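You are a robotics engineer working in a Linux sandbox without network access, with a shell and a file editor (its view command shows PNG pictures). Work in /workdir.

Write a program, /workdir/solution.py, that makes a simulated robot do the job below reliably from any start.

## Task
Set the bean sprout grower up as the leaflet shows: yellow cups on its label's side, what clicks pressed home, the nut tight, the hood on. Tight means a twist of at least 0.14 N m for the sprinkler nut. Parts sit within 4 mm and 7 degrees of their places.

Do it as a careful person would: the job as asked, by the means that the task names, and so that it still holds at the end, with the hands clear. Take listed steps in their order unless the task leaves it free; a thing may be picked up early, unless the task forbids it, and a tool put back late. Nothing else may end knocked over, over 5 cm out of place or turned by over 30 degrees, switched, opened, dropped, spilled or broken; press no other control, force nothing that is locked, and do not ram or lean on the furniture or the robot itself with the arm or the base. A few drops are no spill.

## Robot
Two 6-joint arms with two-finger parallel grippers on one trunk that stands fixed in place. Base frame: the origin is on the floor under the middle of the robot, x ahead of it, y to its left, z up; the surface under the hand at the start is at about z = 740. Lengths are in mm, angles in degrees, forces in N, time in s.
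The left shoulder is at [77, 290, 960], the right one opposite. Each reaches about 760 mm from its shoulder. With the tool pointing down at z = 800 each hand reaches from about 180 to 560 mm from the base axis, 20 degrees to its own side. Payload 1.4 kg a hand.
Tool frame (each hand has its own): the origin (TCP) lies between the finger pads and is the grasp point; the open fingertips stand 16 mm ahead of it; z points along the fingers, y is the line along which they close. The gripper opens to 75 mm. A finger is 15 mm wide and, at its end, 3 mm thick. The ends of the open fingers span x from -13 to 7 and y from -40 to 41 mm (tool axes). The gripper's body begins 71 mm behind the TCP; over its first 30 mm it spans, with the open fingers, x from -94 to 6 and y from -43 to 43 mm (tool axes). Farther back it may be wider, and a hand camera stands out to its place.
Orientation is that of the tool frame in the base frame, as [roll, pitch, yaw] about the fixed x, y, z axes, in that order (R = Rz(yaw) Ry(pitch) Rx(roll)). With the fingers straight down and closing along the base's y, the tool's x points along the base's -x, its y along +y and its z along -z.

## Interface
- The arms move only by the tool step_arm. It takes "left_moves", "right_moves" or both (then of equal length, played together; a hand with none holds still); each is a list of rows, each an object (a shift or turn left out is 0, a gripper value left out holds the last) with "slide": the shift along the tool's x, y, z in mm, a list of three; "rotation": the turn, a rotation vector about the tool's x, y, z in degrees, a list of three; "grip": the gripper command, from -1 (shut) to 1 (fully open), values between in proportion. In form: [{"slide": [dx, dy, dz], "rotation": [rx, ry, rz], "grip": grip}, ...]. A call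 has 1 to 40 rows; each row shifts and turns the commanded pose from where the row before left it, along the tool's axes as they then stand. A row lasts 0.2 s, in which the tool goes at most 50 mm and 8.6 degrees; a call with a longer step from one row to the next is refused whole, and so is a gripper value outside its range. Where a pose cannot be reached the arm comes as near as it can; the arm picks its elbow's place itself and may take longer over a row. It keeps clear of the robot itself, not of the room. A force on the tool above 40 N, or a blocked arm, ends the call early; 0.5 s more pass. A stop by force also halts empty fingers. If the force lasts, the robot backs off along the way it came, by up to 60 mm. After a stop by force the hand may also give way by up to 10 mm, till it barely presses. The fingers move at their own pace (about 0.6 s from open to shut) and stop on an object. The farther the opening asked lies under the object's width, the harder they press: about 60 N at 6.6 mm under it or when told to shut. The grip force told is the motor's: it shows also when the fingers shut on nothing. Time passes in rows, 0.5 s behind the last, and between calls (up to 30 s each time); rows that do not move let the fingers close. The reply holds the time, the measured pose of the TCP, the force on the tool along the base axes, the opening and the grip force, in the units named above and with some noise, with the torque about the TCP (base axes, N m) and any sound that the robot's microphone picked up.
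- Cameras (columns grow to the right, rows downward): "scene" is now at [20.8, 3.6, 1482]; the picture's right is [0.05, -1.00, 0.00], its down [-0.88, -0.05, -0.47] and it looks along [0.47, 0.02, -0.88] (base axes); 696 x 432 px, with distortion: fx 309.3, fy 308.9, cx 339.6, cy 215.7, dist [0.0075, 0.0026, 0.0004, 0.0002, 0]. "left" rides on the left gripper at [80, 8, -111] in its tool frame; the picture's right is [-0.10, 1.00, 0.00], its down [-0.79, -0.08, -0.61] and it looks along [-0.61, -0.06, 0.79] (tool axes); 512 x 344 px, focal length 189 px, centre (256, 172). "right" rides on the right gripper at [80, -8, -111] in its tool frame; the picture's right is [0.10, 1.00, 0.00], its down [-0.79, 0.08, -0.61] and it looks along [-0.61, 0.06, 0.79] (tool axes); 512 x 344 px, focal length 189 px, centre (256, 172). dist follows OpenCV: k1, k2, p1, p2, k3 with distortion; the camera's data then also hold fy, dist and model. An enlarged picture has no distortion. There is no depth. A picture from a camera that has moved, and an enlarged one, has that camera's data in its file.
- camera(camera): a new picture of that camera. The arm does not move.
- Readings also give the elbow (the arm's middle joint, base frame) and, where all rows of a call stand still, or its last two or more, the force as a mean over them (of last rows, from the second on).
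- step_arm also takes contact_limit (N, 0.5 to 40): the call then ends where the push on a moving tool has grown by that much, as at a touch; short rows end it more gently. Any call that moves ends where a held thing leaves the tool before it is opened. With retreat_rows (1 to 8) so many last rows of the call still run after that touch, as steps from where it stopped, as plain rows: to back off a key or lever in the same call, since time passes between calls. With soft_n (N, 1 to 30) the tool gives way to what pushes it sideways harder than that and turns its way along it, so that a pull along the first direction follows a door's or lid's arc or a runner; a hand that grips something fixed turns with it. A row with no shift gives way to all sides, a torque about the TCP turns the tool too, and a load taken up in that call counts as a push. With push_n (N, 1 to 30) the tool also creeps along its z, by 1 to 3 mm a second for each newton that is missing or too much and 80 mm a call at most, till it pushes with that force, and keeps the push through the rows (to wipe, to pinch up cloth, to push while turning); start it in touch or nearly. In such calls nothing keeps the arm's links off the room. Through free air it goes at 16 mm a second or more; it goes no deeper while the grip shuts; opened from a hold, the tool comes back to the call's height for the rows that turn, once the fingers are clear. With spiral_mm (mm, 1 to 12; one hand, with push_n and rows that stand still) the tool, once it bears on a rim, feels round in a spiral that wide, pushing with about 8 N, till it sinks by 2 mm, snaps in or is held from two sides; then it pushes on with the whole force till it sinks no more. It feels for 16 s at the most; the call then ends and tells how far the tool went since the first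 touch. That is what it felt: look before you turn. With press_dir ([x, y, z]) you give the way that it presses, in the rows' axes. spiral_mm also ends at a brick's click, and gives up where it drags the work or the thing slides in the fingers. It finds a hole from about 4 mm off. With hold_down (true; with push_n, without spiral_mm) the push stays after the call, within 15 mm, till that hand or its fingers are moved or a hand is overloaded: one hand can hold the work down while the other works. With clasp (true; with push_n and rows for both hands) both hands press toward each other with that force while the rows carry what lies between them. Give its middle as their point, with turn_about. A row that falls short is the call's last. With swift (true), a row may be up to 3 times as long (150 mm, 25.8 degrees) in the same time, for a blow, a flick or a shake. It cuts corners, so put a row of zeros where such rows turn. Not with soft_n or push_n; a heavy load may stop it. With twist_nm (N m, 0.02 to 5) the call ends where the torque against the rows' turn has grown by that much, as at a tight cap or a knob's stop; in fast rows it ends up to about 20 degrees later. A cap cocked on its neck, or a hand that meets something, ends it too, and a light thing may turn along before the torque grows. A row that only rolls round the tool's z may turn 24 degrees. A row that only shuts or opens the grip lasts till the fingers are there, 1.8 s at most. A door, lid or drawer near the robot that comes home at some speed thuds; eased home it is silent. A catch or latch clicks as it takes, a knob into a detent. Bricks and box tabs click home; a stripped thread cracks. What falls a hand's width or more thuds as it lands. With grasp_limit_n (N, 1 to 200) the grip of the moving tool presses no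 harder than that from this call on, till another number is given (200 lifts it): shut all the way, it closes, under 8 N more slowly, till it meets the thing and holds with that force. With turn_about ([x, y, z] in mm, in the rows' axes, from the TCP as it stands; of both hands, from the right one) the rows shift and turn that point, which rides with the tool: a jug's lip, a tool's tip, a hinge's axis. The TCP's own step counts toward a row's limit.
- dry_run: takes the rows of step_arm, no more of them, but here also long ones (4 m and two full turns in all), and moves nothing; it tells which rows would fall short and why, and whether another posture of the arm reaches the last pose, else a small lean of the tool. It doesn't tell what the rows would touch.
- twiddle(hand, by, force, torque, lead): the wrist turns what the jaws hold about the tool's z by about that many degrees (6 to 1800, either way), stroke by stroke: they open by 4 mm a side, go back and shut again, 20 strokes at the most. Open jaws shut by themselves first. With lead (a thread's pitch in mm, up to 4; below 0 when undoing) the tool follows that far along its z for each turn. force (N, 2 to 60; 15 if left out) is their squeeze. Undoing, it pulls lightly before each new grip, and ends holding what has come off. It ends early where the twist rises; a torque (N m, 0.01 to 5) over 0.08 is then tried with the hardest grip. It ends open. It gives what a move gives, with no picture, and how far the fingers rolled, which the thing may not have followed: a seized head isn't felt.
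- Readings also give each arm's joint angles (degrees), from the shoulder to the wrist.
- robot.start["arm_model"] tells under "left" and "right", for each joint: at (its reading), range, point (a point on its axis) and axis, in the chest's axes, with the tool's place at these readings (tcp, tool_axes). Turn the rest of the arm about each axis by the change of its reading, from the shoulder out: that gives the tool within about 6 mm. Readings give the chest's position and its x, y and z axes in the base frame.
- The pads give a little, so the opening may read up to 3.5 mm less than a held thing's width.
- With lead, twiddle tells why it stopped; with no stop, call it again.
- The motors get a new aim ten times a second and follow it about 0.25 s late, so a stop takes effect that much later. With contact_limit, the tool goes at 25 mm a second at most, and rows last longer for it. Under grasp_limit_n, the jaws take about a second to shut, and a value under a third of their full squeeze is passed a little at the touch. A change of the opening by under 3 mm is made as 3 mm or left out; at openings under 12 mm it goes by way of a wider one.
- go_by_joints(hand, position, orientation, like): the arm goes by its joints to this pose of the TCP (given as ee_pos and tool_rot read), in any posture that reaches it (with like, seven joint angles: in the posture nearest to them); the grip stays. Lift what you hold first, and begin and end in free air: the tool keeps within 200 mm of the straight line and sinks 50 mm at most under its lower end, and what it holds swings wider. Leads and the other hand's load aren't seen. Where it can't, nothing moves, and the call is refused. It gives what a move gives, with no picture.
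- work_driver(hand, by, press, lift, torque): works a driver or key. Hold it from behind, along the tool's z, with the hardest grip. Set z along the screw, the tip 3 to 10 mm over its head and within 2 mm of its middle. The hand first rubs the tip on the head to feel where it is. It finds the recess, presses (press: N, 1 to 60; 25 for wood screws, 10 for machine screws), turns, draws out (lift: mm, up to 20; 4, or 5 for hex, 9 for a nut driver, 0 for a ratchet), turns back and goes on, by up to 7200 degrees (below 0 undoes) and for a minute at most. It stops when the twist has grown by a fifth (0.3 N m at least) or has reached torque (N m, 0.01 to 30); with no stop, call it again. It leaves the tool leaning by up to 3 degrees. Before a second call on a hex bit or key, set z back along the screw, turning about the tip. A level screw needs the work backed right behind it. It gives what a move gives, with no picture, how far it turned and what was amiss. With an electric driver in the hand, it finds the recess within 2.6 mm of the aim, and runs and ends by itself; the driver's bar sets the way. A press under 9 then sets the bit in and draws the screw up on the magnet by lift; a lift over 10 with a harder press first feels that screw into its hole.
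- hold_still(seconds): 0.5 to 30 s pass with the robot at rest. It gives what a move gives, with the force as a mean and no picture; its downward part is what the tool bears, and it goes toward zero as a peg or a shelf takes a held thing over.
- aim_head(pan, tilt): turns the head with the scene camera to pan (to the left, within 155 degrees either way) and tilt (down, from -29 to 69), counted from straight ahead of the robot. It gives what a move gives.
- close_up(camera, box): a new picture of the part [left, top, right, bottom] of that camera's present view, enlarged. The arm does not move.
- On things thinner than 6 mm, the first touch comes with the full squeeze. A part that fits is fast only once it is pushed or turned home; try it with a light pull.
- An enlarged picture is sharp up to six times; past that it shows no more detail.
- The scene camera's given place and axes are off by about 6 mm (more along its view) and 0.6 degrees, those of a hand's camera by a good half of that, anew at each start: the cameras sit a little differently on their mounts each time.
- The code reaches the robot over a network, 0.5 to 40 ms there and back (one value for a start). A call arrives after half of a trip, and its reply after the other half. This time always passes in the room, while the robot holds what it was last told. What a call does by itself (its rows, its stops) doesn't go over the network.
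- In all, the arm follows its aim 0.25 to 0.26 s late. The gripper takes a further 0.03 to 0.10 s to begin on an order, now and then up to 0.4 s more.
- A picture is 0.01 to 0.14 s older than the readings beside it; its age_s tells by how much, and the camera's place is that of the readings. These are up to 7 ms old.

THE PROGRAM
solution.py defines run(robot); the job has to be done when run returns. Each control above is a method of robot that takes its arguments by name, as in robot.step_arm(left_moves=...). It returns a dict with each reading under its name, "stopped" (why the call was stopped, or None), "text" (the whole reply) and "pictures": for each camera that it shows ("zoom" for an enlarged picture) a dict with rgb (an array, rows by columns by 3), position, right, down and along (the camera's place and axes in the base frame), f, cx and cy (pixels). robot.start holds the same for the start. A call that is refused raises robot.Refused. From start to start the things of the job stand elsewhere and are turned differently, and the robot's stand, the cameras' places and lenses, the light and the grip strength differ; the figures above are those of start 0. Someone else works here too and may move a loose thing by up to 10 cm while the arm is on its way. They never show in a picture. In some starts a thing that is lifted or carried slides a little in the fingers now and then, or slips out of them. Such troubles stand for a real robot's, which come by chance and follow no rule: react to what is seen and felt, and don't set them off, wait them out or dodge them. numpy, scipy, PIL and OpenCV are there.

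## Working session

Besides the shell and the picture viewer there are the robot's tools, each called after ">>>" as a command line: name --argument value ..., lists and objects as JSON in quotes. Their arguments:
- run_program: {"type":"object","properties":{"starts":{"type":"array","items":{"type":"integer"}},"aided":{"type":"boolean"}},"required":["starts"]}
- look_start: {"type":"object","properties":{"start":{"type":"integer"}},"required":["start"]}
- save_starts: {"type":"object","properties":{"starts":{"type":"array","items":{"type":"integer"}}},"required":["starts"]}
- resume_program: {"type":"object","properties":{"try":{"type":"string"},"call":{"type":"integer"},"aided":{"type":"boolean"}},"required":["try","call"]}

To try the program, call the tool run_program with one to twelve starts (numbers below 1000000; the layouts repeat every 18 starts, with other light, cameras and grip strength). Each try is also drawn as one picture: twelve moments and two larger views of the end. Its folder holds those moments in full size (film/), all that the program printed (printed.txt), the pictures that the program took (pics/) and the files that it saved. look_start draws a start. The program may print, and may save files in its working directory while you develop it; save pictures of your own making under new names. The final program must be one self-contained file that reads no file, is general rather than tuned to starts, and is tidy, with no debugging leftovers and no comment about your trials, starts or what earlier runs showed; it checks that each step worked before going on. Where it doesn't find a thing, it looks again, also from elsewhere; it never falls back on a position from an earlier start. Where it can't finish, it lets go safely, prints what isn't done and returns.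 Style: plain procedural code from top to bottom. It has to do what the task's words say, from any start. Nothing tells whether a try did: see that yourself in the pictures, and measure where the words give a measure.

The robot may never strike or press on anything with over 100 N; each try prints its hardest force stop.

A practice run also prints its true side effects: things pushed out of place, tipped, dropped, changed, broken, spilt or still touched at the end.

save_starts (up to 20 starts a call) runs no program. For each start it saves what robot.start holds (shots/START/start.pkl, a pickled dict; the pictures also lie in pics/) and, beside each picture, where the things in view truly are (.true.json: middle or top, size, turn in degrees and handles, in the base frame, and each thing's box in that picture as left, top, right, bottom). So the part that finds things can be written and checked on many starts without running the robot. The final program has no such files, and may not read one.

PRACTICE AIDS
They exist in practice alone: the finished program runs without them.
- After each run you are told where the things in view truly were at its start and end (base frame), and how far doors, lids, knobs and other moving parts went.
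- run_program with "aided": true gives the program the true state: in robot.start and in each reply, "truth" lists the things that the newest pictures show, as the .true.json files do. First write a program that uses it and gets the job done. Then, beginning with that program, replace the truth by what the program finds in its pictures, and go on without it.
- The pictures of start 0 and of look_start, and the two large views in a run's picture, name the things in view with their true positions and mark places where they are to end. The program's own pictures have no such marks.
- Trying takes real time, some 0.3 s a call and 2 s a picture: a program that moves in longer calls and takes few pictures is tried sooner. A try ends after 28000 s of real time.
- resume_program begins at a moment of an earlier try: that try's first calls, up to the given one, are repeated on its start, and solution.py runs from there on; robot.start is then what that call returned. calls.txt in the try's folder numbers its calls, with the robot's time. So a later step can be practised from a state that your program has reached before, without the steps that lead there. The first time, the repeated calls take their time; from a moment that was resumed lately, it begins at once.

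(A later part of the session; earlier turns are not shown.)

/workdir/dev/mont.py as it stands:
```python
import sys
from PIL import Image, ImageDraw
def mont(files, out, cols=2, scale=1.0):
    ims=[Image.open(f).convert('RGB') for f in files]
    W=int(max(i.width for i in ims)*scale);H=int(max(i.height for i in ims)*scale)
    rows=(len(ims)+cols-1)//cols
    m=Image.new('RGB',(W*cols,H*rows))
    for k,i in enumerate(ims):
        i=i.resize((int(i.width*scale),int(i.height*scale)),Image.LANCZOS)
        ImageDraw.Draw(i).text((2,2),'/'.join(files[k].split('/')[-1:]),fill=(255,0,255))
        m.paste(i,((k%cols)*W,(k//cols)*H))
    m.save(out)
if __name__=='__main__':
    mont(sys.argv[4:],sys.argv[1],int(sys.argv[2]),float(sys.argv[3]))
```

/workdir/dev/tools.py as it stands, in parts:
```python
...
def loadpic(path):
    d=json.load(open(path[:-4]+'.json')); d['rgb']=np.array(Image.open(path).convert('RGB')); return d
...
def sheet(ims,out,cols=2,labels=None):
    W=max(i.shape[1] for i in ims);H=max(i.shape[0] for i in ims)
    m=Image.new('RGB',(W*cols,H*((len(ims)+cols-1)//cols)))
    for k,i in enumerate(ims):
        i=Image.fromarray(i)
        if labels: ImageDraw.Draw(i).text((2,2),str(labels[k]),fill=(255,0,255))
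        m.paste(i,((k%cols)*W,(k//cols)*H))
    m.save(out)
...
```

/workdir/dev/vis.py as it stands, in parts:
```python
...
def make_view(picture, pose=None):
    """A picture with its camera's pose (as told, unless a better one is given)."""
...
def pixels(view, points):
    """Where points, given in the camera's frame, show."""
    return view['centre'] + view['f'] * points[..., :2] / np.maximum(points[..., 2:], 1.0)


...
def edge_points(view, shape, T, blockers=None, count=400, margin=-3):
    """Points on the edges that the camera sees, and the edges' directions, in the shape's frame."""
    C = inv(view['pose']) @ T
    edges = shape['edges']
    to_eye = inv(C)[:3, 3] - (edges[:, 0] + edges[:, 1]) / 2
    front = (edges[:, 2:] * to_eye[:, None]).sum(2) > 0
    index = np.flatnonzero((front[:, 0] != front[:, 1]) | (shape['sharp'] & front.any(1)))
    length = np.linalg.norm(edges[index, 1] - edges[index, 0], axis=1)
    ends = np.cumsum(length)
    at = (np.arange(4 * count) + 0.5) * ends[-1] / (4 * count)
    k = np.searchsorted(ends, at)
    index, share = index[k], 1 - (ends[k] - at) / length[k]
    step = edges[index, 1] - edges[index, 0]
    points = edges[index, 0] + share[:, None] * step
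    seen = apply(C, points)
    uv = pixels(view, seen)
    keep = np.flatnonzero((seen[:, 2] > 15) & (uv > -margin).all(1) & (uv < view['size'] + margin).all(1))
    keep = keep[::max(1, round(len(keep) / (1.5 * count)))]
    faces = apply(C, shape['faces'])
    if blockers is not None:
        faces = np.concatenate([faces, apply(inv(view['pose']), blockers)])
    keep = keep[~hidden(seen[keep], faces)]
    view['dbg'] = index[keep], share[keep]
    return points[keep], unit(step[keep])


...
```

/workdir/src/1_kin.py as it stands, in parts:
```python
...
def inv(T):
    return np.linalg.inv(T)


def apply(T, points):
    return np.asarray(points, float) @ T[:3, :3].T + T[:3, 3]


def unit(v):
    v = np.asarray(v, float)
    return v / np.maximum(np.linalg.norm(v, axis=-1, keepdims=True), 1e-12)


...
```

```bash
cd /workdir && cat src/5_look.py src/7_job.py
```

```text
# ---------------------------------------------------------------- looking with the hand cameras

def close_up(robot, camera, lens, pose, points, margin):
    """An enlarged picture that holds the points with margin mm around them."""
    seen = apply(inv(pose), points)
    seen[:, 2] = np.maximum(seen[:, 2], 30)
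    uv, pad, size = pixels(lens, seen), margin * lens['f'] / seen[:, 2:], lens['size']
    low, high = np.clip((uv - pad).min(0), 0, size), np.clip((uv + pad).max(0), 0, size)
    half = size / 2 * max(((high - low) / size).max(), 1 / 6)
    middle = np.clip((low + high) / 2, half, size - half)
    return robot.close_up(camera=camera, box=np.r_[middle - half, middle + half].round().astype(int).tolist())['pictures']['zoom']


def hand_view(arm, points, margin):
    picture = close_up(arm['robot'], arm['hand'], arm['lens'], tool(arm) @ arm['mount'], points, margin)
    view = make_view(picture)
    arm['q'] = inverse(arm['hand'], view['pose'] @ inv(arm['told_mount']))[0]
    view['pose'] = tool(arm) @ arm['mount']
    return view


def outline(thing):
    return apply(thing['pose'], part_balls(thing['kind'])[:, :3])


def faces_of(things):
    return np.concatenate([np.zeros((0, 3, 3))] + [apply(t['pose'], SHAPES[t['kind']]['faces']) for t in things
                                                   if t['kind'] in SHAPES and t['kind'] != 'board'])


def screens(arm, *wanted):
    """The faces that may hide the wanted things from the hand's camera."""
    if arm['held'] is not None:
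        arm['held']['pose'] = tool(arm) @ inv(arm['grip'])
    others = [t for t in THINGS.values() if not any(t is w for w in wanted)
              and np.linalg.norm(t['pose'][:3, 3] - tool(arm)[:3, 3]) < 300]
    return np.concatenate([apply(tool(arm), join(fingers(arm['width'], 0.8), block(50, 52, -101, -58, (-42, 0)))['faces']),
                           faces_of(others)])


def find_mount(arm):
    """Learn from the open fingers where the camera truly sits on the hand."""
    view = hand_view(arm, apply(tool(arm), [[0, -38, 16], [0, 38, 16], [0, 0, -25]]), 10)
    T, score, _ = locate(view, fingers(arm['width']), [tool(arm) @ frame([0, 0, z]) for z in (-4, 0, 4)], 9,
                         [2.5, 2.5, 3, 0.25, 0.25, 0.25])
    show('mount', view, [(fingers(arm['width']), T)], None, score, (inv(tool(arm)) @ T)[:3, 3])  #D
    if score > 0.5:
        arm['mount'] = inv(T) @ view['pose']
    return score > 0.5


def bias_rates(arm, T):
    """How a pose seen by the hand's camera changes with the arm's bias, along and about its own axes."""
    H = np.c_[rates(arm, T[:3, 3]), np.eye(6)[:, :3]]
    return np.vstack([T[:3, :3].T @ H[:3], T[:3, :3].T @ H[3:]])


def sight(arm, view, shape, expected, doubt, blockers, least=0.35):
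    """Find a shape in the hand's view near its expected pose, and learn the arm's bias from where it shows."""
    doubt = np.asarray(doubt, float)
    spread = arm['spread'] + np.diag(np.square([0.15, 0.2, 0.2, 0.3, 0.3, 0.3, 0.3, 0.3, 0.3]))
    H = bias_rates(arm, expected)
    scatter = H @ spread @ H.T + np.diag(doubt ** 2)
    size = np.sqrt(np.diag(scatter))
    draws = np.random.default_rng(0).multivariate_normal(np.zeros(6), scatter, int(np.clip(4 * size.max() ** 2, 6, 40)))
    guesses = [expected] + [expected @ frame(d[:3], rotmat(d[3:])) for d in draws]
    T, score, info = locate(view, shape, guesses, 6 + 2.5 * size[:3].max(), 1.5 * size, blockers, 2 + len(draws) // 8, 5)
    show('sight', view, [(shape, T)], blockers, score, (inv(expected) @ T)[:3, 3], rotvec((inv(expected) @ T)[:3, :3]), size)  #D
    if score < least:
        return None
    miss = inv(expected) @ T
    noise = np.linalg.inv(info + 1e-4 * np.eye(6)) + np.diag(np.square([0.5, 0.5, 0.5, 0.2, 0.2, 0.2]))
    gain = spread @ H.T @ np.linalg.inv(scatter + noise)
    arm['bias'] = arm['bias'] - gain @ np.r_[miss[:3, 3], rotvec(miss[:3, :3])]
    arm['spread'] = spread - gain @ H @ spread
    seen, view['pose'] = inv(view['pose']) @ T, tool(arm) @ arm['mount']
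    return view['pose'] @ seen


def fitted():
    return [t for t in THINGS.values() if t['fitted']]


def sight_grower(arm, around, margin=25):
    """Find the tank with all that is in it."""
    tank, group = THINGS['tank'], fitted()
    shape = join(*[moved(SHAPES[t['kind']], inv(tank['pose']) @ t['pose']) for t in group])
    for doubt in ([2, 2, 1, 0.2, 0.2, 1], [10, 10, 1, 0.2, 0.2, 5]):
        view = hand_view(arm, around, margin)
        T = sight(arm, view, shape, SCENE['tank'], doubt, screens(arm, *group))
        if T is not None:
            shift = T @ inv(tank['pose'])
            for t in group:
                t['pose'] = shift @ t['pose']
            SCENE['tank'] = frame([T[0, 3], T[1, 3], SCENE['tank'][2, 3]], turn(2, heading(T)))
            return view
    raise Trouble('the tank is not where it was')


def heading(T):
    return np.degrees(np.arctan2(T[1, 0], T[0, 0]))


def check_load(arm):
    """See how the held part sits in the fingers; where it is not as it was, seek it more widely."""
    thing, pads = arm['held'], frame([0, 0, 9])
    shape = moved(SHAPES[thing['kind']], inv(pads) @ inv(arm['grip']))
    axis, best = arm['grip'][2, :3], (None, 0)
    for doubt, count in ((1, 5), (4, 40)):
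        arm['held']['pose'] = tool(arm) @ inv(arm['grip'])
        view, blockers = hand_view(arm, outline(thing), 4 + 4 * doubt), screens(arm, thing)
        draws = np.random.default_rng(0).normal(size=(count, 3)) * doubt * [1.5, 1.5, 0.5]
        guesses = [tool(arm) @ pads @ frame([0, 0, c], turn(1, a) @ rotmat(b * axis)) for a, b, c in [(0, 0, 0), *draws]]
        F, score, info = locate(view, shape, guesses, 4 * doubt, np.array([1, 0.5, 1, 0.7, 2, 1.5]) * doubt, blockers, 2 + doubt)
        slide = inv(tool(arm) @ pads) @ F
        show('load', view, [(shape, F)], blockers, score, slide[:3, 3], rotvec(slide[:3, :3]), np.sqrt(np.diag(np.linalg.inv(info + 1e-2 * np.eye(6)))), arm['width'], DEV['reply'][arm['hand'] + '_finger_force'])  #D
        if score > best[1] + 0.03:
            best = slide, score
        if score > 0.55:
            break
    if best[1] < 0.3:
        raise Trouble('the %s is not seen in the fingers' % thing['name'])
    arm['grip'] = arm['grip'] @ pads @ inv(best[0]) @ inv(pads)
    thing['pose'] = tool(arm) @ inv(arm['grip'])
    return view

# ---------------------------------------------------------------- choosing a grip

LEANS = np.arange(-35, 56, 5)
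SPARE = 14          # how much wider than a part the fingers open


def grip_pose(kind, yaw, lean):
    """The tool's pose in the part's frame, with the lowest corner of the fingertips at the part's tip height."""
    part, lean = PARTS[kind], np.asarray(lean, float)
    c, s = np.cos(np.radians(lean)), np.sin(np.radians(lean))
    height = part['tips'] + np.max([(z - 9) * c + x * s for x, z in ((4.2, 16), (6, 11), (-7, 16), (-22, -4))], 0)
    at = np.stack([part['out'] + 0 * height, 0 * height, height], -1)
    return frame(R=turn(2, yaw)) @ tool_pose(at, 0, lean) @ frame([0, 0, -9])


def awkwardness(arm, poses, lift, width, things):
    """How ill each tool pose suits, with the way back along the fingers and a lift (inf: it cannot be done)."""
    ways = [poses, poses @ frame([0, 0, -40]), shifted(poses, lift * UP)]
    q, room = joints(arm, np.array(ways))
    room = room.min(0)
    cost = np.where(room > 2, 0.3 * np.maximum(16 - room, 0) ** 2 + (q[0, ..., 4] / 14) ** 2 + (q[0, ..., 5] / 35) ** 2, np.inf)
    able = np.isfinite(cost)
    if able.any():
        gap = np.min([gaps(T[able], hand_balls(arm['hand'], width), things) for T in ways], 0)
        cost[able] += np.where(gap.min(1) > 0.3, (np.maximum(12 - gap, 0) ** 2).sum(1), np.inf)
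    return cost


def choose_grip(arm, thing, seat, rise):
    """The best grip for taking a thing to its seat: its cost, the grip, and the seat turned to suit the arm."""
    part = PARTS[thing['kind']]
    yaws = np.arange(0, 360, 6 if part['facets'] == 36 else 5)
    grips = grip_pose(thing['kind'], yaws, LEANS[:, None])
    others, width = in_the_way(arm, thing), part['width'] + SPARE
    take = awkwardness(arm, thing['pose'] @ grips, part['free'] + 8, width, others + [thing])
    take[:, yaws % part['facets'] != 0] = np.inf
    put = awkwardness(arm, seat @ grips, rise, width, others + [dict(thing, pose=seat)])
    same = (yaws[:, None] - yaws) % part['repeat'] == 0
    cost = np.where(same, take[:, :, None] + put[:, None], np.inf) + (((LEANS - 22) / 5) ** 2)[:, None, None]
    lean, at_take, at_put = np.unravel_index(cost.argmin(), cost.shape)
    note('grip', arm['hand'], thing['name'], 'lean', LEANS[lean], 'yaw', yaws[at_take], yaws[at_put], 'cost %.0f %.0f %.0f' % (cost.min(), take[lean, at_take], put[lean, at_put]))  #D
    return cost.min(), grips[lean, at_take], yaws[at_put] - yaws[at_take]


# ---------------------------------------------------------------- taking and fitting a part

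def take(arm, thing, grip):
    part, shape = PARTS[thing['kind']], SHAPES[thing['kind']]
    width = min(part['width'] + SPARE, 75)
    travel(arm, thing['pose'] @ grip @ frame([0, 0, -40]), width)
    T = sight(arm, hand_view(arm, outline(thing), 22), shape, thing['pose'], [3, 3, 1.5, 1, 1, 2], screens(arm, thing))
    if T is None:
        raise Trouble('the %s is not where it was' % thing['name'])
    thing['pose'] = T
    straight(arm, T @ grip @ frame([0, 0, -6]))
    for _ in range(3):
        view = hand_view(arm, outline(thing), 6)
        T, score, _ = locate(view, shape, [thing['pose']], 5, [1.5, 1.5, 1.5, 0.5, 0.5, 0.7], screens(arm, thing), 1)
        show('near', view, [(shape, T)], screens(arm, thing), score, (inv(thing['pose']) @ T)[:3, 3], (inv(T @ grip) @ tool(arm))[:3, 3])  #D
        if score < 0.3:
            raise Trouble('the %s is not between the fingers' % thing['name'])
        thing['pose'] = T
        for _ in range(3):
            straight(arm, T @ grip, 6)
            miss = apply(inv(T @ grip) @ tool(arm), [0, 0, 9]) - [0, 0, 9]
            note('miss', miss)  #D
            if np.abs(miss).max() < 1.6:
                break
        break
    set_fingers(arm, 0, part['squeeze'])
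    note('width', arm['width'])  #D
    if not part['width'] - 8 < arm['width'] < part['width'] + 2.5:
        set_fingers(arm, width)
        raise Trouble('the fingers did not close on the %s' % thing['name'])
    seen = inv(tool(arm)) @ thing['pose']
    pads = apply(seen, grip[:3, 3] + 9 * grip[:3, 2])
    square_on = rotmat(np.degrees(np.cross(seen[:3, :3] @ grip[:3, 1] if part['facets'] > 5 else
                                           unit(np.array([0, 1, 0]) - seen[:3, 2] * seen[1, 2]), [0, 1, 0])))
    arm['held'], arm['grip'] = thing, inv(frame(pads * [1, 0, 1], square_on) @ frame(-pads) @ seen)
    straight(arm, shifted(tool(arm), (part['free'] + 8) * thing['pose'][:3, 2]), 8)
    check_load(arm)


def landing(arm, tip, height):
    """The joints and the place of a point on the tool, once the shoulder alone has lowered it to a height."""
    q = arm['q'].copy()
    for _ in range(3):
        point = apply(tool(arm, q), tip)
        q[1] += (height - point[2]) / rates(arm, point, q)[2, 1]
    return q, point


def line_up(arm, mouth, play):
    """Trim the wrist until lowering the shoulder would bring the part's foot onto the mouth."""
    tip = inv(arm['grip'])[:3, 3]
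    for _ in range(12):
        q, point = landing(arm, tip, mouth[2])
        miss = (mouth - point)[:2]
        note('line', miss, 'gap %.1f' % (apply(tool(arm), tip)[2] - mouth[2]))  #D
        if np.linalg.norm(miss) < play:
            return
        J = rates(arm, point, q)
        J = J[:2] - np.outer(J[:2, 1], J[2] / J[2, 1])
        step = np.zeros(6)
        step[[3, 4]] = np.linalg.solve(J[:, [3, 4]], miss)
        if abs(step[4]) < 0.3:
            step[4], step[[3, 5]] = 0, np.linalg.solve(J[:, [3, 5]], miss)
        nudge(arm, np.clip(step, -2, 2) * (np.abs(step) * np.linalg.norm(J, axis=0) > 0.55 * play))


def poise(arm, seat, height):
    """Bring the part to where the shoulder alone lowers it to this height over its seat."""
    over = seat @ frame([0, 0, height])
    q = joints(arm, over @ arm['grip'])[0]
    q[1] += 6.5 / rates(arm, over[:3, 3], q)[2, 1]
    straight(arm, tool(arm, q), 8)


def height_over(arm, seat):
    return (inv(seat) @ tool(arm) @ inv(arm['grip']))[2, 3]


def insert(arm, base, place):
    """Bring the held part into its place, which is given in the frame of the base."""
    thing = arm['held']
    part = PARTS[thing['kind']]
    entry = part['entry']
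    travel(arm, base['pose'] @ place @ frame([0, 0, entry + 22]) @ arm['grip'])
    check_load(arm)
    sight_grower(arm, outline(THINGS['tank']))
    for attempt in range(6):
        poise(arm, base['pose'] @ place, entry)
        wide = sight_grower(arm, outline(base), 10)
        near = check_load(arm)
        blockers = screens(arm, base)
        T, score, info = refine([wide, near], SHAPES[base['kind']], base['pose'], [1, 1, 0.5, 0.3, 0.3, 0.5], blockers, (5, 4, 3, 3, 2, 2))
        show('base', near, [(SHAPES[base['kind']], T)], blockers, score, (inv(base['pose']) @ T)[:3, 3], np.sqrt(np.diag(np.linalg.inv(info + 1e-2 * np.eye(6)))))  #D
        base['pose'] = T
        seat = base['pose'] @ place
        mouth = apply(seat, [0, 0, entry])
        line_up(arm, mouth, part['play'])
        q = landing(arm, inv(arm['grip'])[:3, 3], mouth[2] - 9)[0]
        aim = q + arm['sag'] + np.eye(6)[1] * arm['band']
        send(arm, list(np.linspace(arm['q'] + arm['sag'], aim, 5)) + [aim])
        where(arm, seat, 'lowered')  #D
        if height_over(arm, seat) > entry - 2:
            press(arm, mouth, 2)
            where(arm, seat, 'pushed')  #D
        if height_over(arm, seat) < entry - 2:
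            break
    else:
        raise Trouble('the %s does not go in' % thing['name'])
    straight(arm, seat @ frame([0, 0, -2]) @ arm['grip'], 6, free=False)
    where(arm, seat, 'down')  #D
    for force in (3, 6, 10, 15, 20, 25, 30):
        if force > part['press']:
            break
        text = press(arm, apply(tool(arm), [0, 0, 9]), force)
        where(arm, seat, 'press %d' % force)  #D
        if text:
            break
    press(arm, apply(tool(arm), [0, 0, 9]), 0)
    where(arm, seat, 'eased')  #D
    return seat


def let_go(arm):
    thing = arm['held']
    thing['pose'] = tool(arm) @ inv(arm['grip'])
    arm['held'] = None
    set_fingers(arm, min(PARTS[thing['kind']]['width'] + SPARE, 75))
    straight(arm, tool(arm) @ frame([0, 0, -40]))


def fit(thing, base, place):
    seat, rise = base['pose'] @ place, PARTS[thing['kind']]['entry'] + 22
    plans = {hand: choose_grip(arm, thing, seat, rise) for hand, arm in ARMS.items()}
    hand = min(plans, key=lambda h: plans[h][0])
    cost, grip, yaw = plans[hand]
    if not np.isfinite(cost):
        raise Trouble('no grip takes the %s to its place' % thing['name'])
    arm, place = ARMS[hand], place @ frame(R=turn(2, yaw))
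    for other in ARMS.values():
        if other is not arm:
            park(other)
    take(arm, thing, grip)
    insert(arm, base, place)
    let_go(arm)
    thing['pose'] = base['pose'] @ place
    view = hand_view(arm, outline(thing), 25)
    wide = sight_grower(arm, outline(THINGS['tank']))
    view['pose'] = wide['pose']
    thing['pose'] = base['pose'] @ place
    T, score, _ = locate(view, SHAPES[thing['kind']], [thing['pose']], 8, [2, 2, 3, 1, 1, 2], screens(arm, thing))
    show('placed', view, [(SHAPES[thing['kind']], T)], screens(arm, thing), score, (inv(base['pose']) @ T)[:3, 3], rotvec((inv(thing['pose']) @ T)[:3, :3]))  #D
    thing['pose'], thing['fitted'] = T, True


def get_bearings(arm):
    """Calibrate the arm on the tank."""
    find_mount(arm)
    middle = apply(THINGS['tank']['pose'], [0, 0, 150])
    out = middle[:2] - shoulder(arm['hand'])[:2]
    poses = tool_pose(middle - 40 * np.r_[unit(out), 0], np.degrees(np.arctan2(out[1], out[0])), np.arange(15, 55, 3))
    travel(arm, poses[np.argmax(joints(arm, poses)[1] > 8)], margin=50)
    sight_grower(arm, outline(THINGS['tank']), 40)
    sight_grower(arm, outline(THINGS['tank']), 5)
    note('bias', arm['bias'])  #D


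def run(robot):
    begin_log(robot)  #D
    if not resume(robot):
        for hand in SIDE:
            ARMS[hand] = new_arm(robot, hand)
        for hand, arm in ARMS.items():
            go_by_joints(arm, inverse(hand, tool_pose([230, 480 * SIDE[hand], 1020], 0, 0))[0])
        robot.aim_head(pan=0, tilt=56)
        survey(robot)
        get_bearings(ARMS['left'])
        park(ARMS['left'])
        get_bearings(ARMS['right'])
    T = THINGS
    steps = [('cap', 'tank', [0, -48, 6.5]), ('pump', 'tank', [0, 0, 6.5]), ('deck', 'tank', [0, 0, 40]),
             ('riser', 'deck', [0, 0, -15.4])]
    for colour, x in (('green', 40), ('yellow', -40)):
        names = sorted((n for n in T if n.startswith(colour)), key=lambda n: -T[n]['pose'][1, 3])
        steps += [(n, 'deck', [x, y, -2.5]) for n, y in zip(names, (40, -40))]
    cups = [s[0] for s in steps[4:]]
    weights = sorted((n for n in T if n.startswith('weight')), key=lambda n: -T[n]['pose'][1, 3])
    steps += [(weights[k], cup, [0, 0, 33]) for k, cup in zip((0, 3, 1, 2), cups)]
    steps += [('cross', 'riser', [0, 0, 82]), ('nut', 'riser', [0, 0, 104]), ('hood', 'tank', [0, 0, 37])]
    for name, base, at in steps[:STOP]:
        if T[name]['fitted']:
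            continue
        note('=====', name)  #D
        R = turn(2, 90 * round((heading(T['tank']['pose']) - heading(T[base]['pose'])) / 90)) if base in ('deck', 'tank') else turn(2, heading(T['tank']['pose']) - heading(T[base]['pose']))
        fit(T[name], T[base], frame(R @ at, R))
        checkpoint(name)  #D
```

```bash
cd /workdir && cat dev/hooks.py dev/truthsurvey.py build.sh dev/sub.py; python3 dev/mont.py /tmp/m.jpg 2 1.0 runs/012_start1/v013_load.jpg runs/012_start1/v016_sight.jpg runs/012_start1/v017_load.jpg runs/012_start1/v018_base.jpg
```

```text
# ================================================================ development hooks
import pickle, time
np.set_printoptions(precision=2, suppress=True, linewidth=200)
DEV = dict(n=0, calls=0, t=0, fits=[])
def note(*a):
    with open('trace.txt', 'a') as f: print('[%d %.0fs]' % (DEV['calls'], DEV['t']), *a, file=f)
def begin_log(robot):
    for name in ('step_arm', 'go_by_joints', 'close_up', 'camera', 'aim_head', 'hold_still', 'twiddle'):
        def wrap(f):
            def g(**k):
                DEV['calls'] += 1
                r = f(**k)
                if 'truth' in r: DEV['truth'] = r['truth']
                return r
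            return g
        setattr(robot, name, wrap(getattr(robot, name)))
def log_reply(arm, control, reply):
    DEV['t'] = reply['t']; DEV['reply'] = reply
    extra = [l for l in reply['text'].split('\n') if l.split(':')[0] not in reply and 'joints allow' not in l and l.strip()]
    known = ('t', 'stopped', 'text', 'pictures', 'truth', 'chest position', 'chest axes', 'head pan, tilt')
    extra += ['%s=%s' % kv for kv in reply.items() if kv[0] not in known and not kv[0].startswith(('left', 'right'))]
    if reply['stopped'] or extra: note('REPLY', control, reply['stopped'], extra)
def where(arm, seat, tag):
    D = inv(seat) @ tool(arm) @ inv(arm['grip']); r = DEV['reply']; h = arm['hand']
    note(tag, D[:3, 3], rotvec(D[:3, :3]), 'F', r[h + '_wrist_force'], 'w', arm['width'], 'sag', arm['sag'])
def show(tag, view, items, blockers, score, *more):
    DEV['n'] += 1
    im = np.ascontiguousarray((255 * (view['rgb'] / 255.) ** 0.7).astype(np.uint8)[..., ::-1])
    for shape, T in items:
        p, _ = edge_points(view, shape, T, blockers, 250)
        for u in pixels(view, apply(inv(view['pose']) @ T, p)):
            cv2.circle(im, tuple(np.round(u * 16).astype(int).tolist()), 8, (255, 255, 0), -1, cv2.LINE_AA, 4)
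    cv2.imwrite('v%03d_%s.jpg' % (DEV['n'], tag), im)
    note('v%03d' % DEV['n'], tag, '%.2f' % score, *more)
    with open('fits.pkl', 'ab') as f:
        pickle.dump(dict(n=DEV['n'], tag=tag, call=DEV['calls'], pose=view['pose'], T=items[0][1], score=score,
                         things={k: (t['kind'], t['pose'], t['fitted']) for k, t in THINGS.items()},
                         arms={h: dict(tool=tool(a), width=a['width'], q=a['q'], held=a['held'] and a['held']['name']) for h, a in ARMS.items()},
                         f=view['f'], centre=view['centre']), f)
def checkpoint(name):
    state = dict(calls=DEV['calls'], things=THINGS, scene={k: v for k, v in SCENE.items() if k not in ('robot', 'lens')},
                 arms={h: {k: (v if k != 'lens' else {a: v[a] for a in ('f', 'size', 'centre')}) for k, v in a.items() if k != 'robot'} for h, a in ARMS.items()})
    pickle.dump(state, open('state_%04d_%s.pkl' % (DEV['calls'], name.replace(' ', '_')), 'wb'))
    note('checkpoint', name)
STATE = None
def resume(robot):
    if STATE is None: return False
    import base64
    s = pickle.loads(base64.b64decode(STATE)); THINGS.update(s['things']); SCENE.update(s['scene']); SCENE['robot'] = robot; DEV['calls'] = s['calls']
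    for h, a in s['arms'].items(): ARMS[h] = dict(a, robot=robot)
    return True

def add(name, kind, pose):
    THINGS[name] = dict(name=name, kind=kind, pose=pose, solids=SOLIDS[kind], fitted=kind == 'tank')
def survey(robot):
    r = robot.camera(camera='scene'); count = {}
    K = {'cup deck': 'deck', 'soybean cup': 'yellow cup', 'mung bean cup': 'green cup', 'bean weight': 'weight', 'sprinkler cross': 'cross',
         'smoked hood': 'hood', 'drain cap': 'cap', 'water pump': 'pump', 'riser pipe': 'riser', 'sprinkler nut': 'nut'}
    for t in r['truth']:
        if t['name'] in K:
            n = K[t['name']]; kind = n.split()[-1]; count[n] = count.get(n, 0) + 1
            add(n + (' %d' % count[n] if kind in ('cup', 'weight') else ''), kind, frame(t['centre'][:2] + [t['foot_top_z'][0]], turn(2, t['yaw'] + 90)))
    p = THINGS['riser']['pose'][:3, 3]
    add('holder', 'holder', frame(p)); add('tank', 'tank', frame(p + [30, -362, 0])); add('board', 'board', frame(p + [-30, -362, 0])); add('table', 'table', frame([500, 0, 740]))
    SCENE['tank'] = THINGS['tank']['pose']
#!/bin/sh
# usage: build.sh [extra python appended]
cd /workdir
cat src/1_kin.py src/2_vis.py src/3_parts.py src/4_arm.py src/5_look.py ${SURVEY:-dev/truthsurvey.py} src/7_job.py dev/hooks.py > solution.py
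echo "STOP = ${STOP:-99}" >> solution.py
for f in "$@"; do cat $f >> solution.py; done
python3 -c "import solution"
if [ -n "$STATE" ]; then echo "STATE = '$(base64 -w0 $STATE)'" >> solution.py; fi
def sub(path,a,b,n=1):
    s=open(path).read(); assert a in s,(path,a); open(path,'w').write(s.replace(a,b) if n==0 else s.replace(a,b,n))
def swap(path,name,new):
    """replace a top-level def"""
    import re
    s=open(path).read(); m=re.search(r'^def %s\(.*?(?=^\S|\Z)'%name,s,re.S|re.M)
    m=re.search(r'^def %s\([^\n]*\n(?:(?:[ \t][^\n]*)?\n)*'%name,s,re.M); assert m,name
    open(path,'w').write(s[:m.start()]+(new.strip('\n')+'\n\n\n' if new.strip() else '')+s[m.end():])
```

View /tmp/m.jpg

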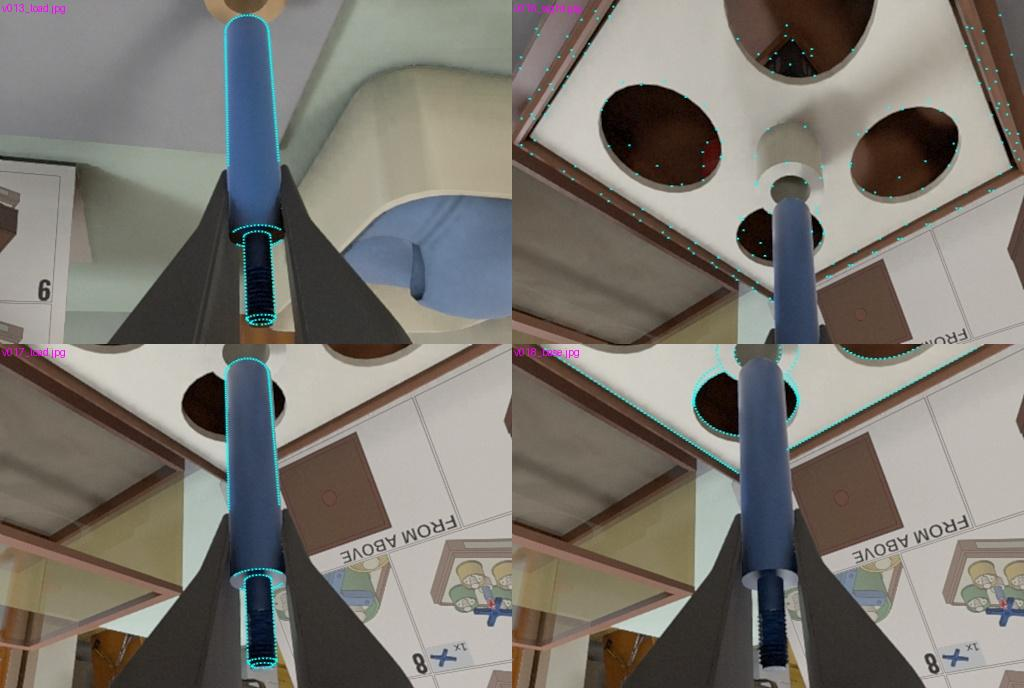

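View /workdir/runs/012_start1/film.png

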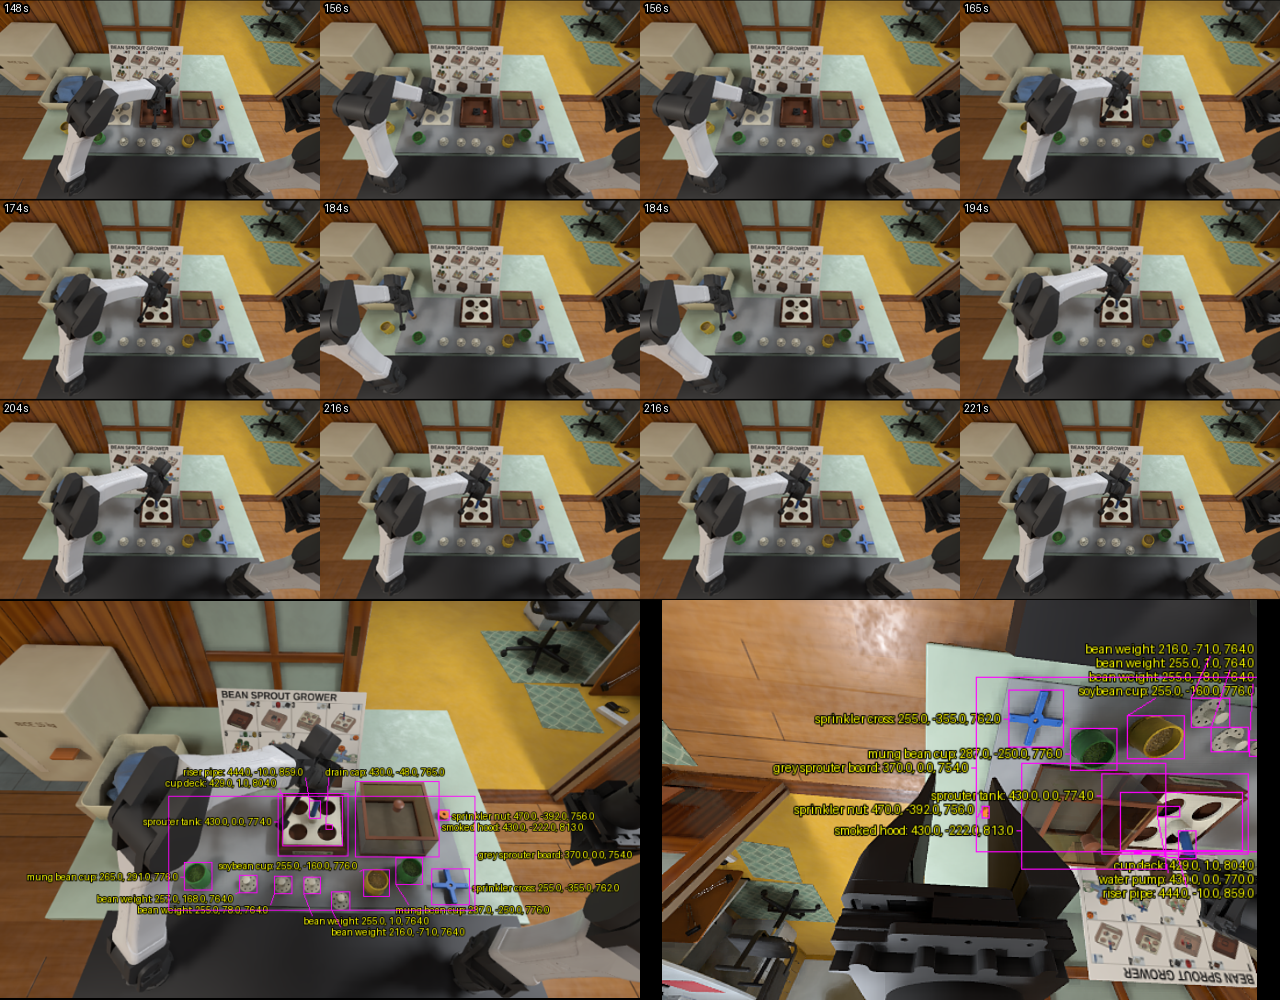

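```bash
cd /workdir && ls runs/012_start1/pics | tail -30; ls runs/010_start1/*.jpg | tail -22; tail -32 runs/010_start1/trace.txt | cut -c1-170
```

```text
132_zoom.json
132_zoom.png
139_zoom.json
139_zoom.png
141_zoom.json
141_zoom.png
142_zoom.json
142_zoom.png
145_zoom.json
145_zoom.png
146_zoom.json
146_zoom.png
154_zoom.json
154_zoom.png
155_zoom.json
155_zoom.png
157_zoom.json
157_zoom.png
159_zoom.json
159_zoom.png
166_zoom.json
166_zoom.png
168_zoom.json
168_zoom.png
169_zoom.json
169_zoom.png
172_zoom.json
172_zoom.png
173_zoom.json
173_zoom.png
runs/010_start1/v018_load.jpg
runs/010_start1/v019_base.jpg
runs/010_start1/v020_sight.jpg
runs/010_start1/v021_load.jpg
runs/010_start1/v022_base.jpg
runs/010_start1/v023_sight.jpg
runs/010_start1/v024_placed.jpg
runs/010_start1/v025_sight.jpg
runs/010_start1/v026_near.jpg
runs/010_start1/v027_load.jpg
runs/010_start1/v028_sight.jpg
runs/010_start1/v029_sight.jpg
runs/010_start1/v030_load.jpg
runs/010_start1/v031_base.jpg
runs/010_start1/v032_sight.jpg
runs/010_start1/v033_placed.jpg
runs/010_start1/v034_sight.jpg
runs/010_start1/v035_near.jpg
runs/010_start1/v036_load.jpg
runs/010_start1/v037_sight.jpg
runs/010_start1/v038_sight.jpg
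runs/010_start1/v039_load.jpg
[86 124s] line [-0.75  0.97] gap 10.3
[87 126s] line [-1.53  1.68] gap 10.5
[88 127s] line [ 1.23 -0.65] gap 9.5
[89 129s] line [-1.1   0.67] gap 10.3
[90 131s] line [-0.05 -0.21] gap 9.8
[91 132s] lowered [-1.2   1.16  3.98] [ 0.76  0.22 -0.71] F [-1.9, 0.2, 1.5] w 25.1 sag [ 0.17 -0.53 -0.16  0.01  0.14 -0.06]
[92 134s] down [ 0.07 -0.75  1.77] [ 0.11 -0.07 -0.4 ] F [-0.2, -1.3, 3.3] w 25.1 sag [ 0.17 -0.53 -0.16  0.01  0.14 -0.06]
[93 135s] press 3 [-0.34 -0.65  1.47] [ 0.11 -0.07 -0.5 ] F [1.0, -0.8, 4.1] w 25.1 sag [ 0.17 -0.53 -0.16  0.01  0.14 -0.06]
[94 136s] press 6 [-1.01 -0.65  0.57] [ 0.12  0.04 -0.6 ] F [0.6, -2.4, 9.6] w 25.1 sag [ 0.17 -0.53 -0.16  0.01  0.14 -0.06]
[95 138s] press 10 [-1.95 -0.54 -0.34] [ 0.12  0.24 -0.7 ] F [0.7, -1.3, 12.6] w 25.1 sag [ 0.17 -0.53 -0.16  0.01  0.14 -0.06]
[96 139s] press 15 [-3.54  0.1  -1.55] [ 0.31  0.53 -0.72] F [1.6, -1.0, 15.8] w 25.1 sag [ 0.17 -0.53 -0.16  0.01  0.14 -0.06]
[97 140s] REPLY step_arm None ['heard=snap']
[97 140s] press 20 [-6.49  2.06 -5.05] [ 0.51  1.03 -0.83] F [0.4, -1.1, 21.5] w 25.1 sag [ 0.17 -0.53 -0.16  0.01  0.14 -0.06]
[98 142s] press 25 [-8.09  2.78 -7.74] [ 0.8   1.32 -0.81] F [0.7, -0.9, 26.1] w 25.1 sag [ 0.17 -0.53 -0.16  0.01  0.14 -0.06]
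[99 143s] press 30 [ -9.46   4.09 -11.34] [ 1.09  1.71 -0.89] F [1.2, -1.2, 30.4] w 25.1 sag [ 0.17 -0.53 -0.16  0.01  0.14 -0.06]
[100 145s] eased [-0.61 -1.37  0.79] [-0.07 -0.26 -0.58] F [-0.9, 0.6, 3.6] w 25.1 sag [ 0.17 -0.53 -0.16  0.01  0.14 -0.06]
[104 148s] v032 sight 0.70 [-1.35 -2.13  1.18] [-0.05 -0.04 -0.41] [3.27 3.36 2.4  0.54 0.48 1.19]
[104 148s] v033 placed 0.73 [0.64 0.05 5.59] [ 0.03  0.14 -0.53]
[104 148s] checkpoint pump
[104 148s] ===== deck
[104 148s] grip left deck lean 25 yaw 335 335 cost 111 59 52
[104 148s] grip right deck lean 40 yaw 40 40 cost 124 60 52
[104 148s] travel left [411.23 233.75 810.53] len 267 lack 0.1
[106 152s] v034 sight 0.65 [-1.68  1.5  -2.64] [-0.01 -0.07 -0.2 ] [4.45 3.79 2.58 1.09 1.14 2.1 ]
[108 154s] v035 near 0.66 [-0.42 -1.26  0.33] [ 1.23  3.11 -5.98]
[109 156s] miss [-0.43  1.18 -1.15]
[110 157s] width 28.5
[112 159s] v036 load 0.76 [-0.59 -0.01 -0.26] [-0.02  0.01  0.13] [0.07 0.12 0.17 0.15 0.18 0.08]
[112 159s] travel left [424.89   0.87 847.23] len 297 lack 0.0
[114 162s] v037 sight 0.64 [2.09 0.19 0.72] [-0.45 -0.09  0.16] [3.63 3.57 2.66 0.57 0.55 1.21]
[116 164s] v038 sight 0.66 [ 0.13  0.09 -0.23] [-0.44  0.03 -0.  ] [3.31 3.31 2.42 0.54 0.49 1.19]
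[117 164s] v039 load 0.24 [ 0.16  0.03 -0.12] [-0.38  0.01  1.02] [0.21 0.24 0.37 0.39 0.37 0.33]
```

```bash
cd /workdir && python3 - <<'E'
import cv2,numpy as np
a=cv2.imread('runs/012_start1/pics/169_zoom.png'); b=cv2.imread('runs/010_start1/v033_placed.jpg'); c=cv2.imread('runs/010_start1/v026_near.jpg'); d=cv2.imread('runs/012_start1/v002_near.jpg')
a=cv2.resize(a[100:240,180:388],(512,344),interpolation=cv2.INTER_CUBIC)
cv2.imwrite('/tmp/m.jpg',np.vstack([np.hstack([a,b]),np.hstack([c,d])]))
E
```

```text
(no output)
```

View /tmp/m.jpg

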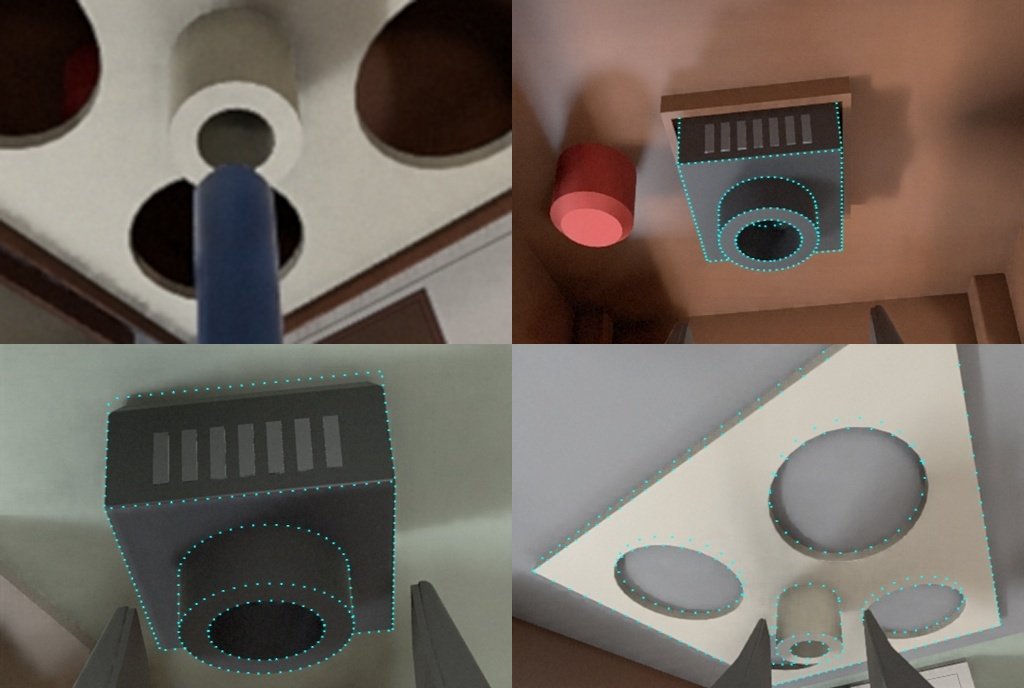

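```bash
cd /workdir && cat dev/tools.py | sed -n 1,92p; cat runs/012_start1/calls.txt | sed -n 125,165p | cut -c1-150
```

```text
import json,glob,pickle,os,sys
from PIL import Image, ImageDraw
np.set_printoptions(precision=2,suppress=True,linewidth=200)
def loadpic(path):
    d=json.load(open(path[:-4]+'.json')); d['rgb']=np.array(Image.open(path).convert('RGB')); return d
def loadlog(run):
    L=pickle.load(open(run+'/log.pkl','rb'))
    files=sorted(f for f in glob.glob(run+'/pics/*.png') if not os.path.basename(f).startswith('000'))
    files.sort(key=lambda f:int(os.path.basename(f).split('_')[0]))
    ent=[e for e in L if e['name'] in('camera','close_up')]
    assert len(ent)==len(files),(len(ent),len(files))
    for e,f in zip(ent,files): e['file']=f
    return L,ent
def overlay(view,items,scale=2,gamma=1.0,blockers=None):
    rgb=(255*(view['rgb']/255.)**gamma).astype(np.uint8)
    im=cv2.resize(rgb,None,fx=scale,fy=scale,interpolation=cv2.INTER_CUBIC)
    for shape,T in items:
        p,_=edge_points(view,shape,T,blockers,300)
        for u in (pixels(view,apply(inv(view['pose'])@T,p))+0.5)*scale-0.5:
            cv2.circle(im,tuple(np.round(u*16).astype(int)),10,(0,255,255),-1,cv2.LINE_AA,4)
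    return im
def sheet(ims,out,cols=2,labels=None):
    W=max(i.shape[1] for i in ims);H=max(i.shape[0] for i in ims)
    m=Image.new('RGB',(W*cols,H*((len(ims)+cols-1)//cols)))
    for k,i in enumerate(ims):
        i=Image.fromarray(i)
        if labels: ImageDraw.Draw(i).text((2,2),str(labels[k]),fill=(255,0,255))
        m.paste(i,((k%cols)*W,(k//cols)*H))
    m.save(out)
def ray_z(view,uv,z,T=np.eye(4)):
    C=inv(T)@view['pose']; d=C[:3,:3]@np.r_[(np.array(uv)-view['centre'])/view['f'],1]
    return C[:3,3]+d*(z-C[2,3])/d[2]
def fit_dims(build,par,free,views,Ts,doubt,rounds=(6,5,4,3,3,2,2),blockers=None):
    par=dict(par)
    for span in rounds:
        S=build(**par);rows=[];off=[];wt=[]
        dS=[build(**{**par,k:par[k]+0.01}) for k in free]
        for i,v in enumerate(views):
            p,d=edge_points(v,S,Ts[i],blockers[i] if blockers else None,700);ix,sh=v['dbg']
            C=inv(v['pose'])@Ts[i];seen=apply(C,p);uv,n=edge_normals(v,seen,d@C[:3,:3].T)
            o,w=find_edges(v,uv,n,span)
            pull=v['f']/seen[:,2:]*np.c_[n,-(n*seen[:,:2]).sum(1)/seen[:,2]]@C[:3,:3]
            J=np.zeros((len(p),len(free)+6*len(views)))
            for k,s in enumerate(dS):
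                e=s['edges'][ix];J[:,k]=((e[:,0]+sh[:,None]*(e[:,1]-e[:,0])-p)/0.01*pull).sum(1)
            J[:,len(free)+6*i:len(free)+6*i+6]=np.c_[pull,np.radians(np.cross(p,pull))]
            rows.append(J);off.append(o);wt.append(w)
        J=np.concatenate(rows);o=np.concatenate(off);w0=np.concatenate(wt)
        P=np.diag(1/np.r_[np.full(len(free),1.5),np.tile(doubt,len(views))]**2);x=np.zeros(J.shape[1])
        for width in (.7*span,.4*span,.3*span):
            w=0.3*w0/(1+((o-J@x)/width)**2)**2;H=J.T@(w[:,None]*J)+P;x=np.linalg.solve(H,J.T@(w*o))
        for k,n in enumerate(free): par[n]+=x[k]
        for i in range(len(views)):
            s=x[len(free)+6*i:][:6];Ts[i]=Ts[i]@frame(s[:3],rotmat(s[3:]))
    sd=np.sqrt(np.diag(np.linalg.inv(H)))
    print(' '.join('%s=%.2f(%.2f)'%(n,par[n],sd[k]) for k,n in enumerate(free)),'score %.2f'%np.mean(w0*np.exp(-((o-J@x)/1.2)**2)))
    return par,Ts
CAM={h:frame([80,8*s,-111],Rotation.from_matrix([[-.0975*s,-.787,-.6092],[.9952,-.077*s,-.0597*s],[0,-.6122,.7907]]).as_matrix()) for h,s in SIDE.items()}
def fit_shared(build,par,free,views,group,Ts,doubt,rounds=(6,5,4,3,3,2,2),blockers=None,extra=None,sd0=1.5,priors=None,count=500):
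    """views[i] sees the shape build(**par,**extra[i]) at Ts[group[i]]"""
    par=dict(par);G=len(Ts);priors=priors or [T.copy() for T in Ts]
    for span in rounds:
        cache={};H=np.zeros((len(free)+6*G,)*2);data=[]
        for i,v in enumerate(views):
            ex=extra[i] if extra else {};key=str(ex);g=group[i]
            if key not in cache: cache[key]=build(**par,**ex),[build(**{**par,k:par[k]+0.002},**ex) for k in free]
            S,dS=cache[key]
            p,d=edge_points(v,S,Ts[g],blockers[i] if blockers else None,count);ix,sh=v['dbg']
            if len(p)<5: continue
            C=inv(v['pose'])@Ts[g];seen=apply(C,p);uv,n=edge_normals(v,seen,d@C[:3,:3].T)
            o,w=find_edges(v,uv,n,span)
            pull=v['f']/seen[:,2:]*np.c_[n,-(n*seen[:,:2]).sum(1)/seen[:,2]]@C[:3,:3]
            J=np.zeros((len(p),len(free)+6))
            for k,s in enumerate(dS):
                if len(s['edges'])!=len(S['edges']): continue
                e=s['edges'][ix];J[:,k]=((e[:,0]+sh[:,None]*(e[:,1]-e[:,0])-p)/0.002*pull).sum(1)
            J[:,len(free):]=np.c_[pull,np.radians(np.cross(p,pull))]
            data.append((np.r_[np.arange(len(free)),len(free)+6*g+np.arange(6)],J,o,w))
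        P=np.diag(1/np.r_[np.full(len(free),sd0),np.tile(doubt,G)]**2);x=np.zeros(len(P))
        back=np.r_[np.zeros(len(free)),np.concatenate([np.r_[(inv(T)@Q)[:3,3],rotvec((inv(T)@Q)[:3,:3])] for T,Q in zip(Ts,priors)])]
        for width in (.7*span,.4*span,.3*span):
            H=P.copy();b=P@back
            for ix,J,o,w0 in data:
                w=0.3*w0/(1+((o-J@x[ix])/width)**2)**2;H[np.ix_(ix,ix)]+=J.T@(w[:,None]*J);b[ix]+=J.T@(w*o)
            x=np.linalg.solve(H,b)
        for k,n in enumerate(free): par[n]+=x[k]
        for g in range(G):
            s=x[len(free)+6*g:][:6];Ts[g]=Ts[g]@frame(s[:3],rotmat(s[3:]))
    sd=np.sqrt(np.diag(np.linalg.inv(H)))
    sc=[np.mean(w0*np.exp(-((o-J@x[ix])/1.2)**2)) for ix,J,o,w0 in data]
    print(' '.join('%s=%.2f(%.2f)'%(n,par[n],sd[k]) for k,n in enumerate(free)),'score %.2f min %.2f'%(np.mean(sc),min(sc)))
    return par,Ts
125 172.6 s step_arm
126 174.3 s step_arm
127 174.3 s close_up
128 174.3 s close_up
129 179.2 s step_arm
130 179.3 s close_up
131 181.3 s step_arm
132 181.3 s close_up
133 182.5 s step_arm
134 183.6 s step_arm
135 184.7 s step_arm
136 185.6 s step_arm
137 187.5 s step_arm
138 187.5 s close_up
139 191.9 s step_arm
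140 191.9 s close_up
141 192.0 s close_up
142 193.7 s step_arm
143 193.7 s close_up
144 194.1 s close_up
145 196.2 s step_arm
146 197.5 s step_arm
147 199.2 s step_arm
148 200.9 s step_arm
149 202.6 s step_arm
150 204.3 s step_arm
151 206.0 s step_arm
152 207.7 s step_arm
153 209.4 s step_arm
154 212.0 s step_arm
155 213.3 s step_arm
156 214.6 s step_arm
157 215.9 s step_arm
158 217.2 s step_arm
159 218.5 s step_arm
160 220.3 s step_arm
161 221.0 s go_by_joints
```

```bash
cd /workdir && head -12 dev/f2.py && diff <(sed -n 1,400p src/2_vis.py) dev/vis.py; cat >> dev/tools.py <<'E'
def loadfits(run):
    """fits of a run, each with its view"""
    F=[];f=open(run+'/fits.pkl','rb')
    while True:
        try: F.append(pickle.load(f))
        except EOFError: break
    calls=[int(l.split()[0]) for l in open(run+'/calls.txt') if l.split() and l.split()[-1]=='close_up']
    files=sorted(glob.glob(run+'/pics/*_zoom.png'),key=lambda f:int(os.path.basename(f).split('_')[0]))
    m=dict(zip(calls[::-1],files[::-1]))
    for e in F:
        c=max(k for k in m if k<=e['call']); e['file']=m[c]
    return {e['n']:e for e in F}
def fitview(e):
    return make_view(loadpic(e['file']),e['pose'])
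E
cat > dev/env.py <<'E'
import sys
for f in ('src/1_kin.py','src/2_vis.py','src/3_parts.py','dev/tools.py'):
    s=open('/workdir/'+f).read()
    if f.endswith('2_vis.py'): s=s.replace("    return points[keep], unit(step[keep])","    view['dbg']=index[keep],share[keep]\n    return points[keep], unit(step[keep])")
    exec(s)
E
cat > /tmp/a.py <<'E'
exec(open('/workdir/dev/env.py').read())
F=loadfits('runs/012_start1')
ims=[]
for n in (12,13,14,17):
    e=F[n];v=fitview(e);u=pixels(v,apply(inv(v['pose'])@e['T'],[0,0,0]))
    T=e['T']
    if e['tag']=='load':
        T=e['things']['riser'][1]
    u=pixels(v,apply(inv(v['pose'])@T,[0,0,4])).astype(int)
    im=cv2.resize(cv2.getRectSubPix(v['rgb'],(100,68),(float(u[0]),float(max(u[1],34)))),None,fx=5,fy=5,interpolation=cv2.INTER_CUBIC)
    ims.append(im)
sheet(ims,'/tmp/m.jpg',2)
E
python3 /tmp/a.py
```

```text
for f in ('kin','vis','tools','shapes0'): exec(open('dev/%s.py'%f).read())
D=pickle.load(open('dev/fing.pkl','rb'))
Z=[-45,-30,-15,-6,3,12,16]
def fingers(w,**p):
    out=[]
    for s in (1,-1):
        rings=[]
        for k,z in enumerate(Z):
            z=p.get('z%d'%k,z);x0,t,g,x1=p['a%d'%k],p['t%d'%k],p['g%d'%k],p['b%d'%k]
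            r=np.array([[x1,t,z],[x0,g+.5,z],[x0,g,z],[x1-.5,g,z]],float); r[:,1]+=w/2
            if s<0: r[:,1]*=-1; r=r[::-1]
            rings.append(r)
105a106
>     view['dbg'] = index[keep], share[keep]
```

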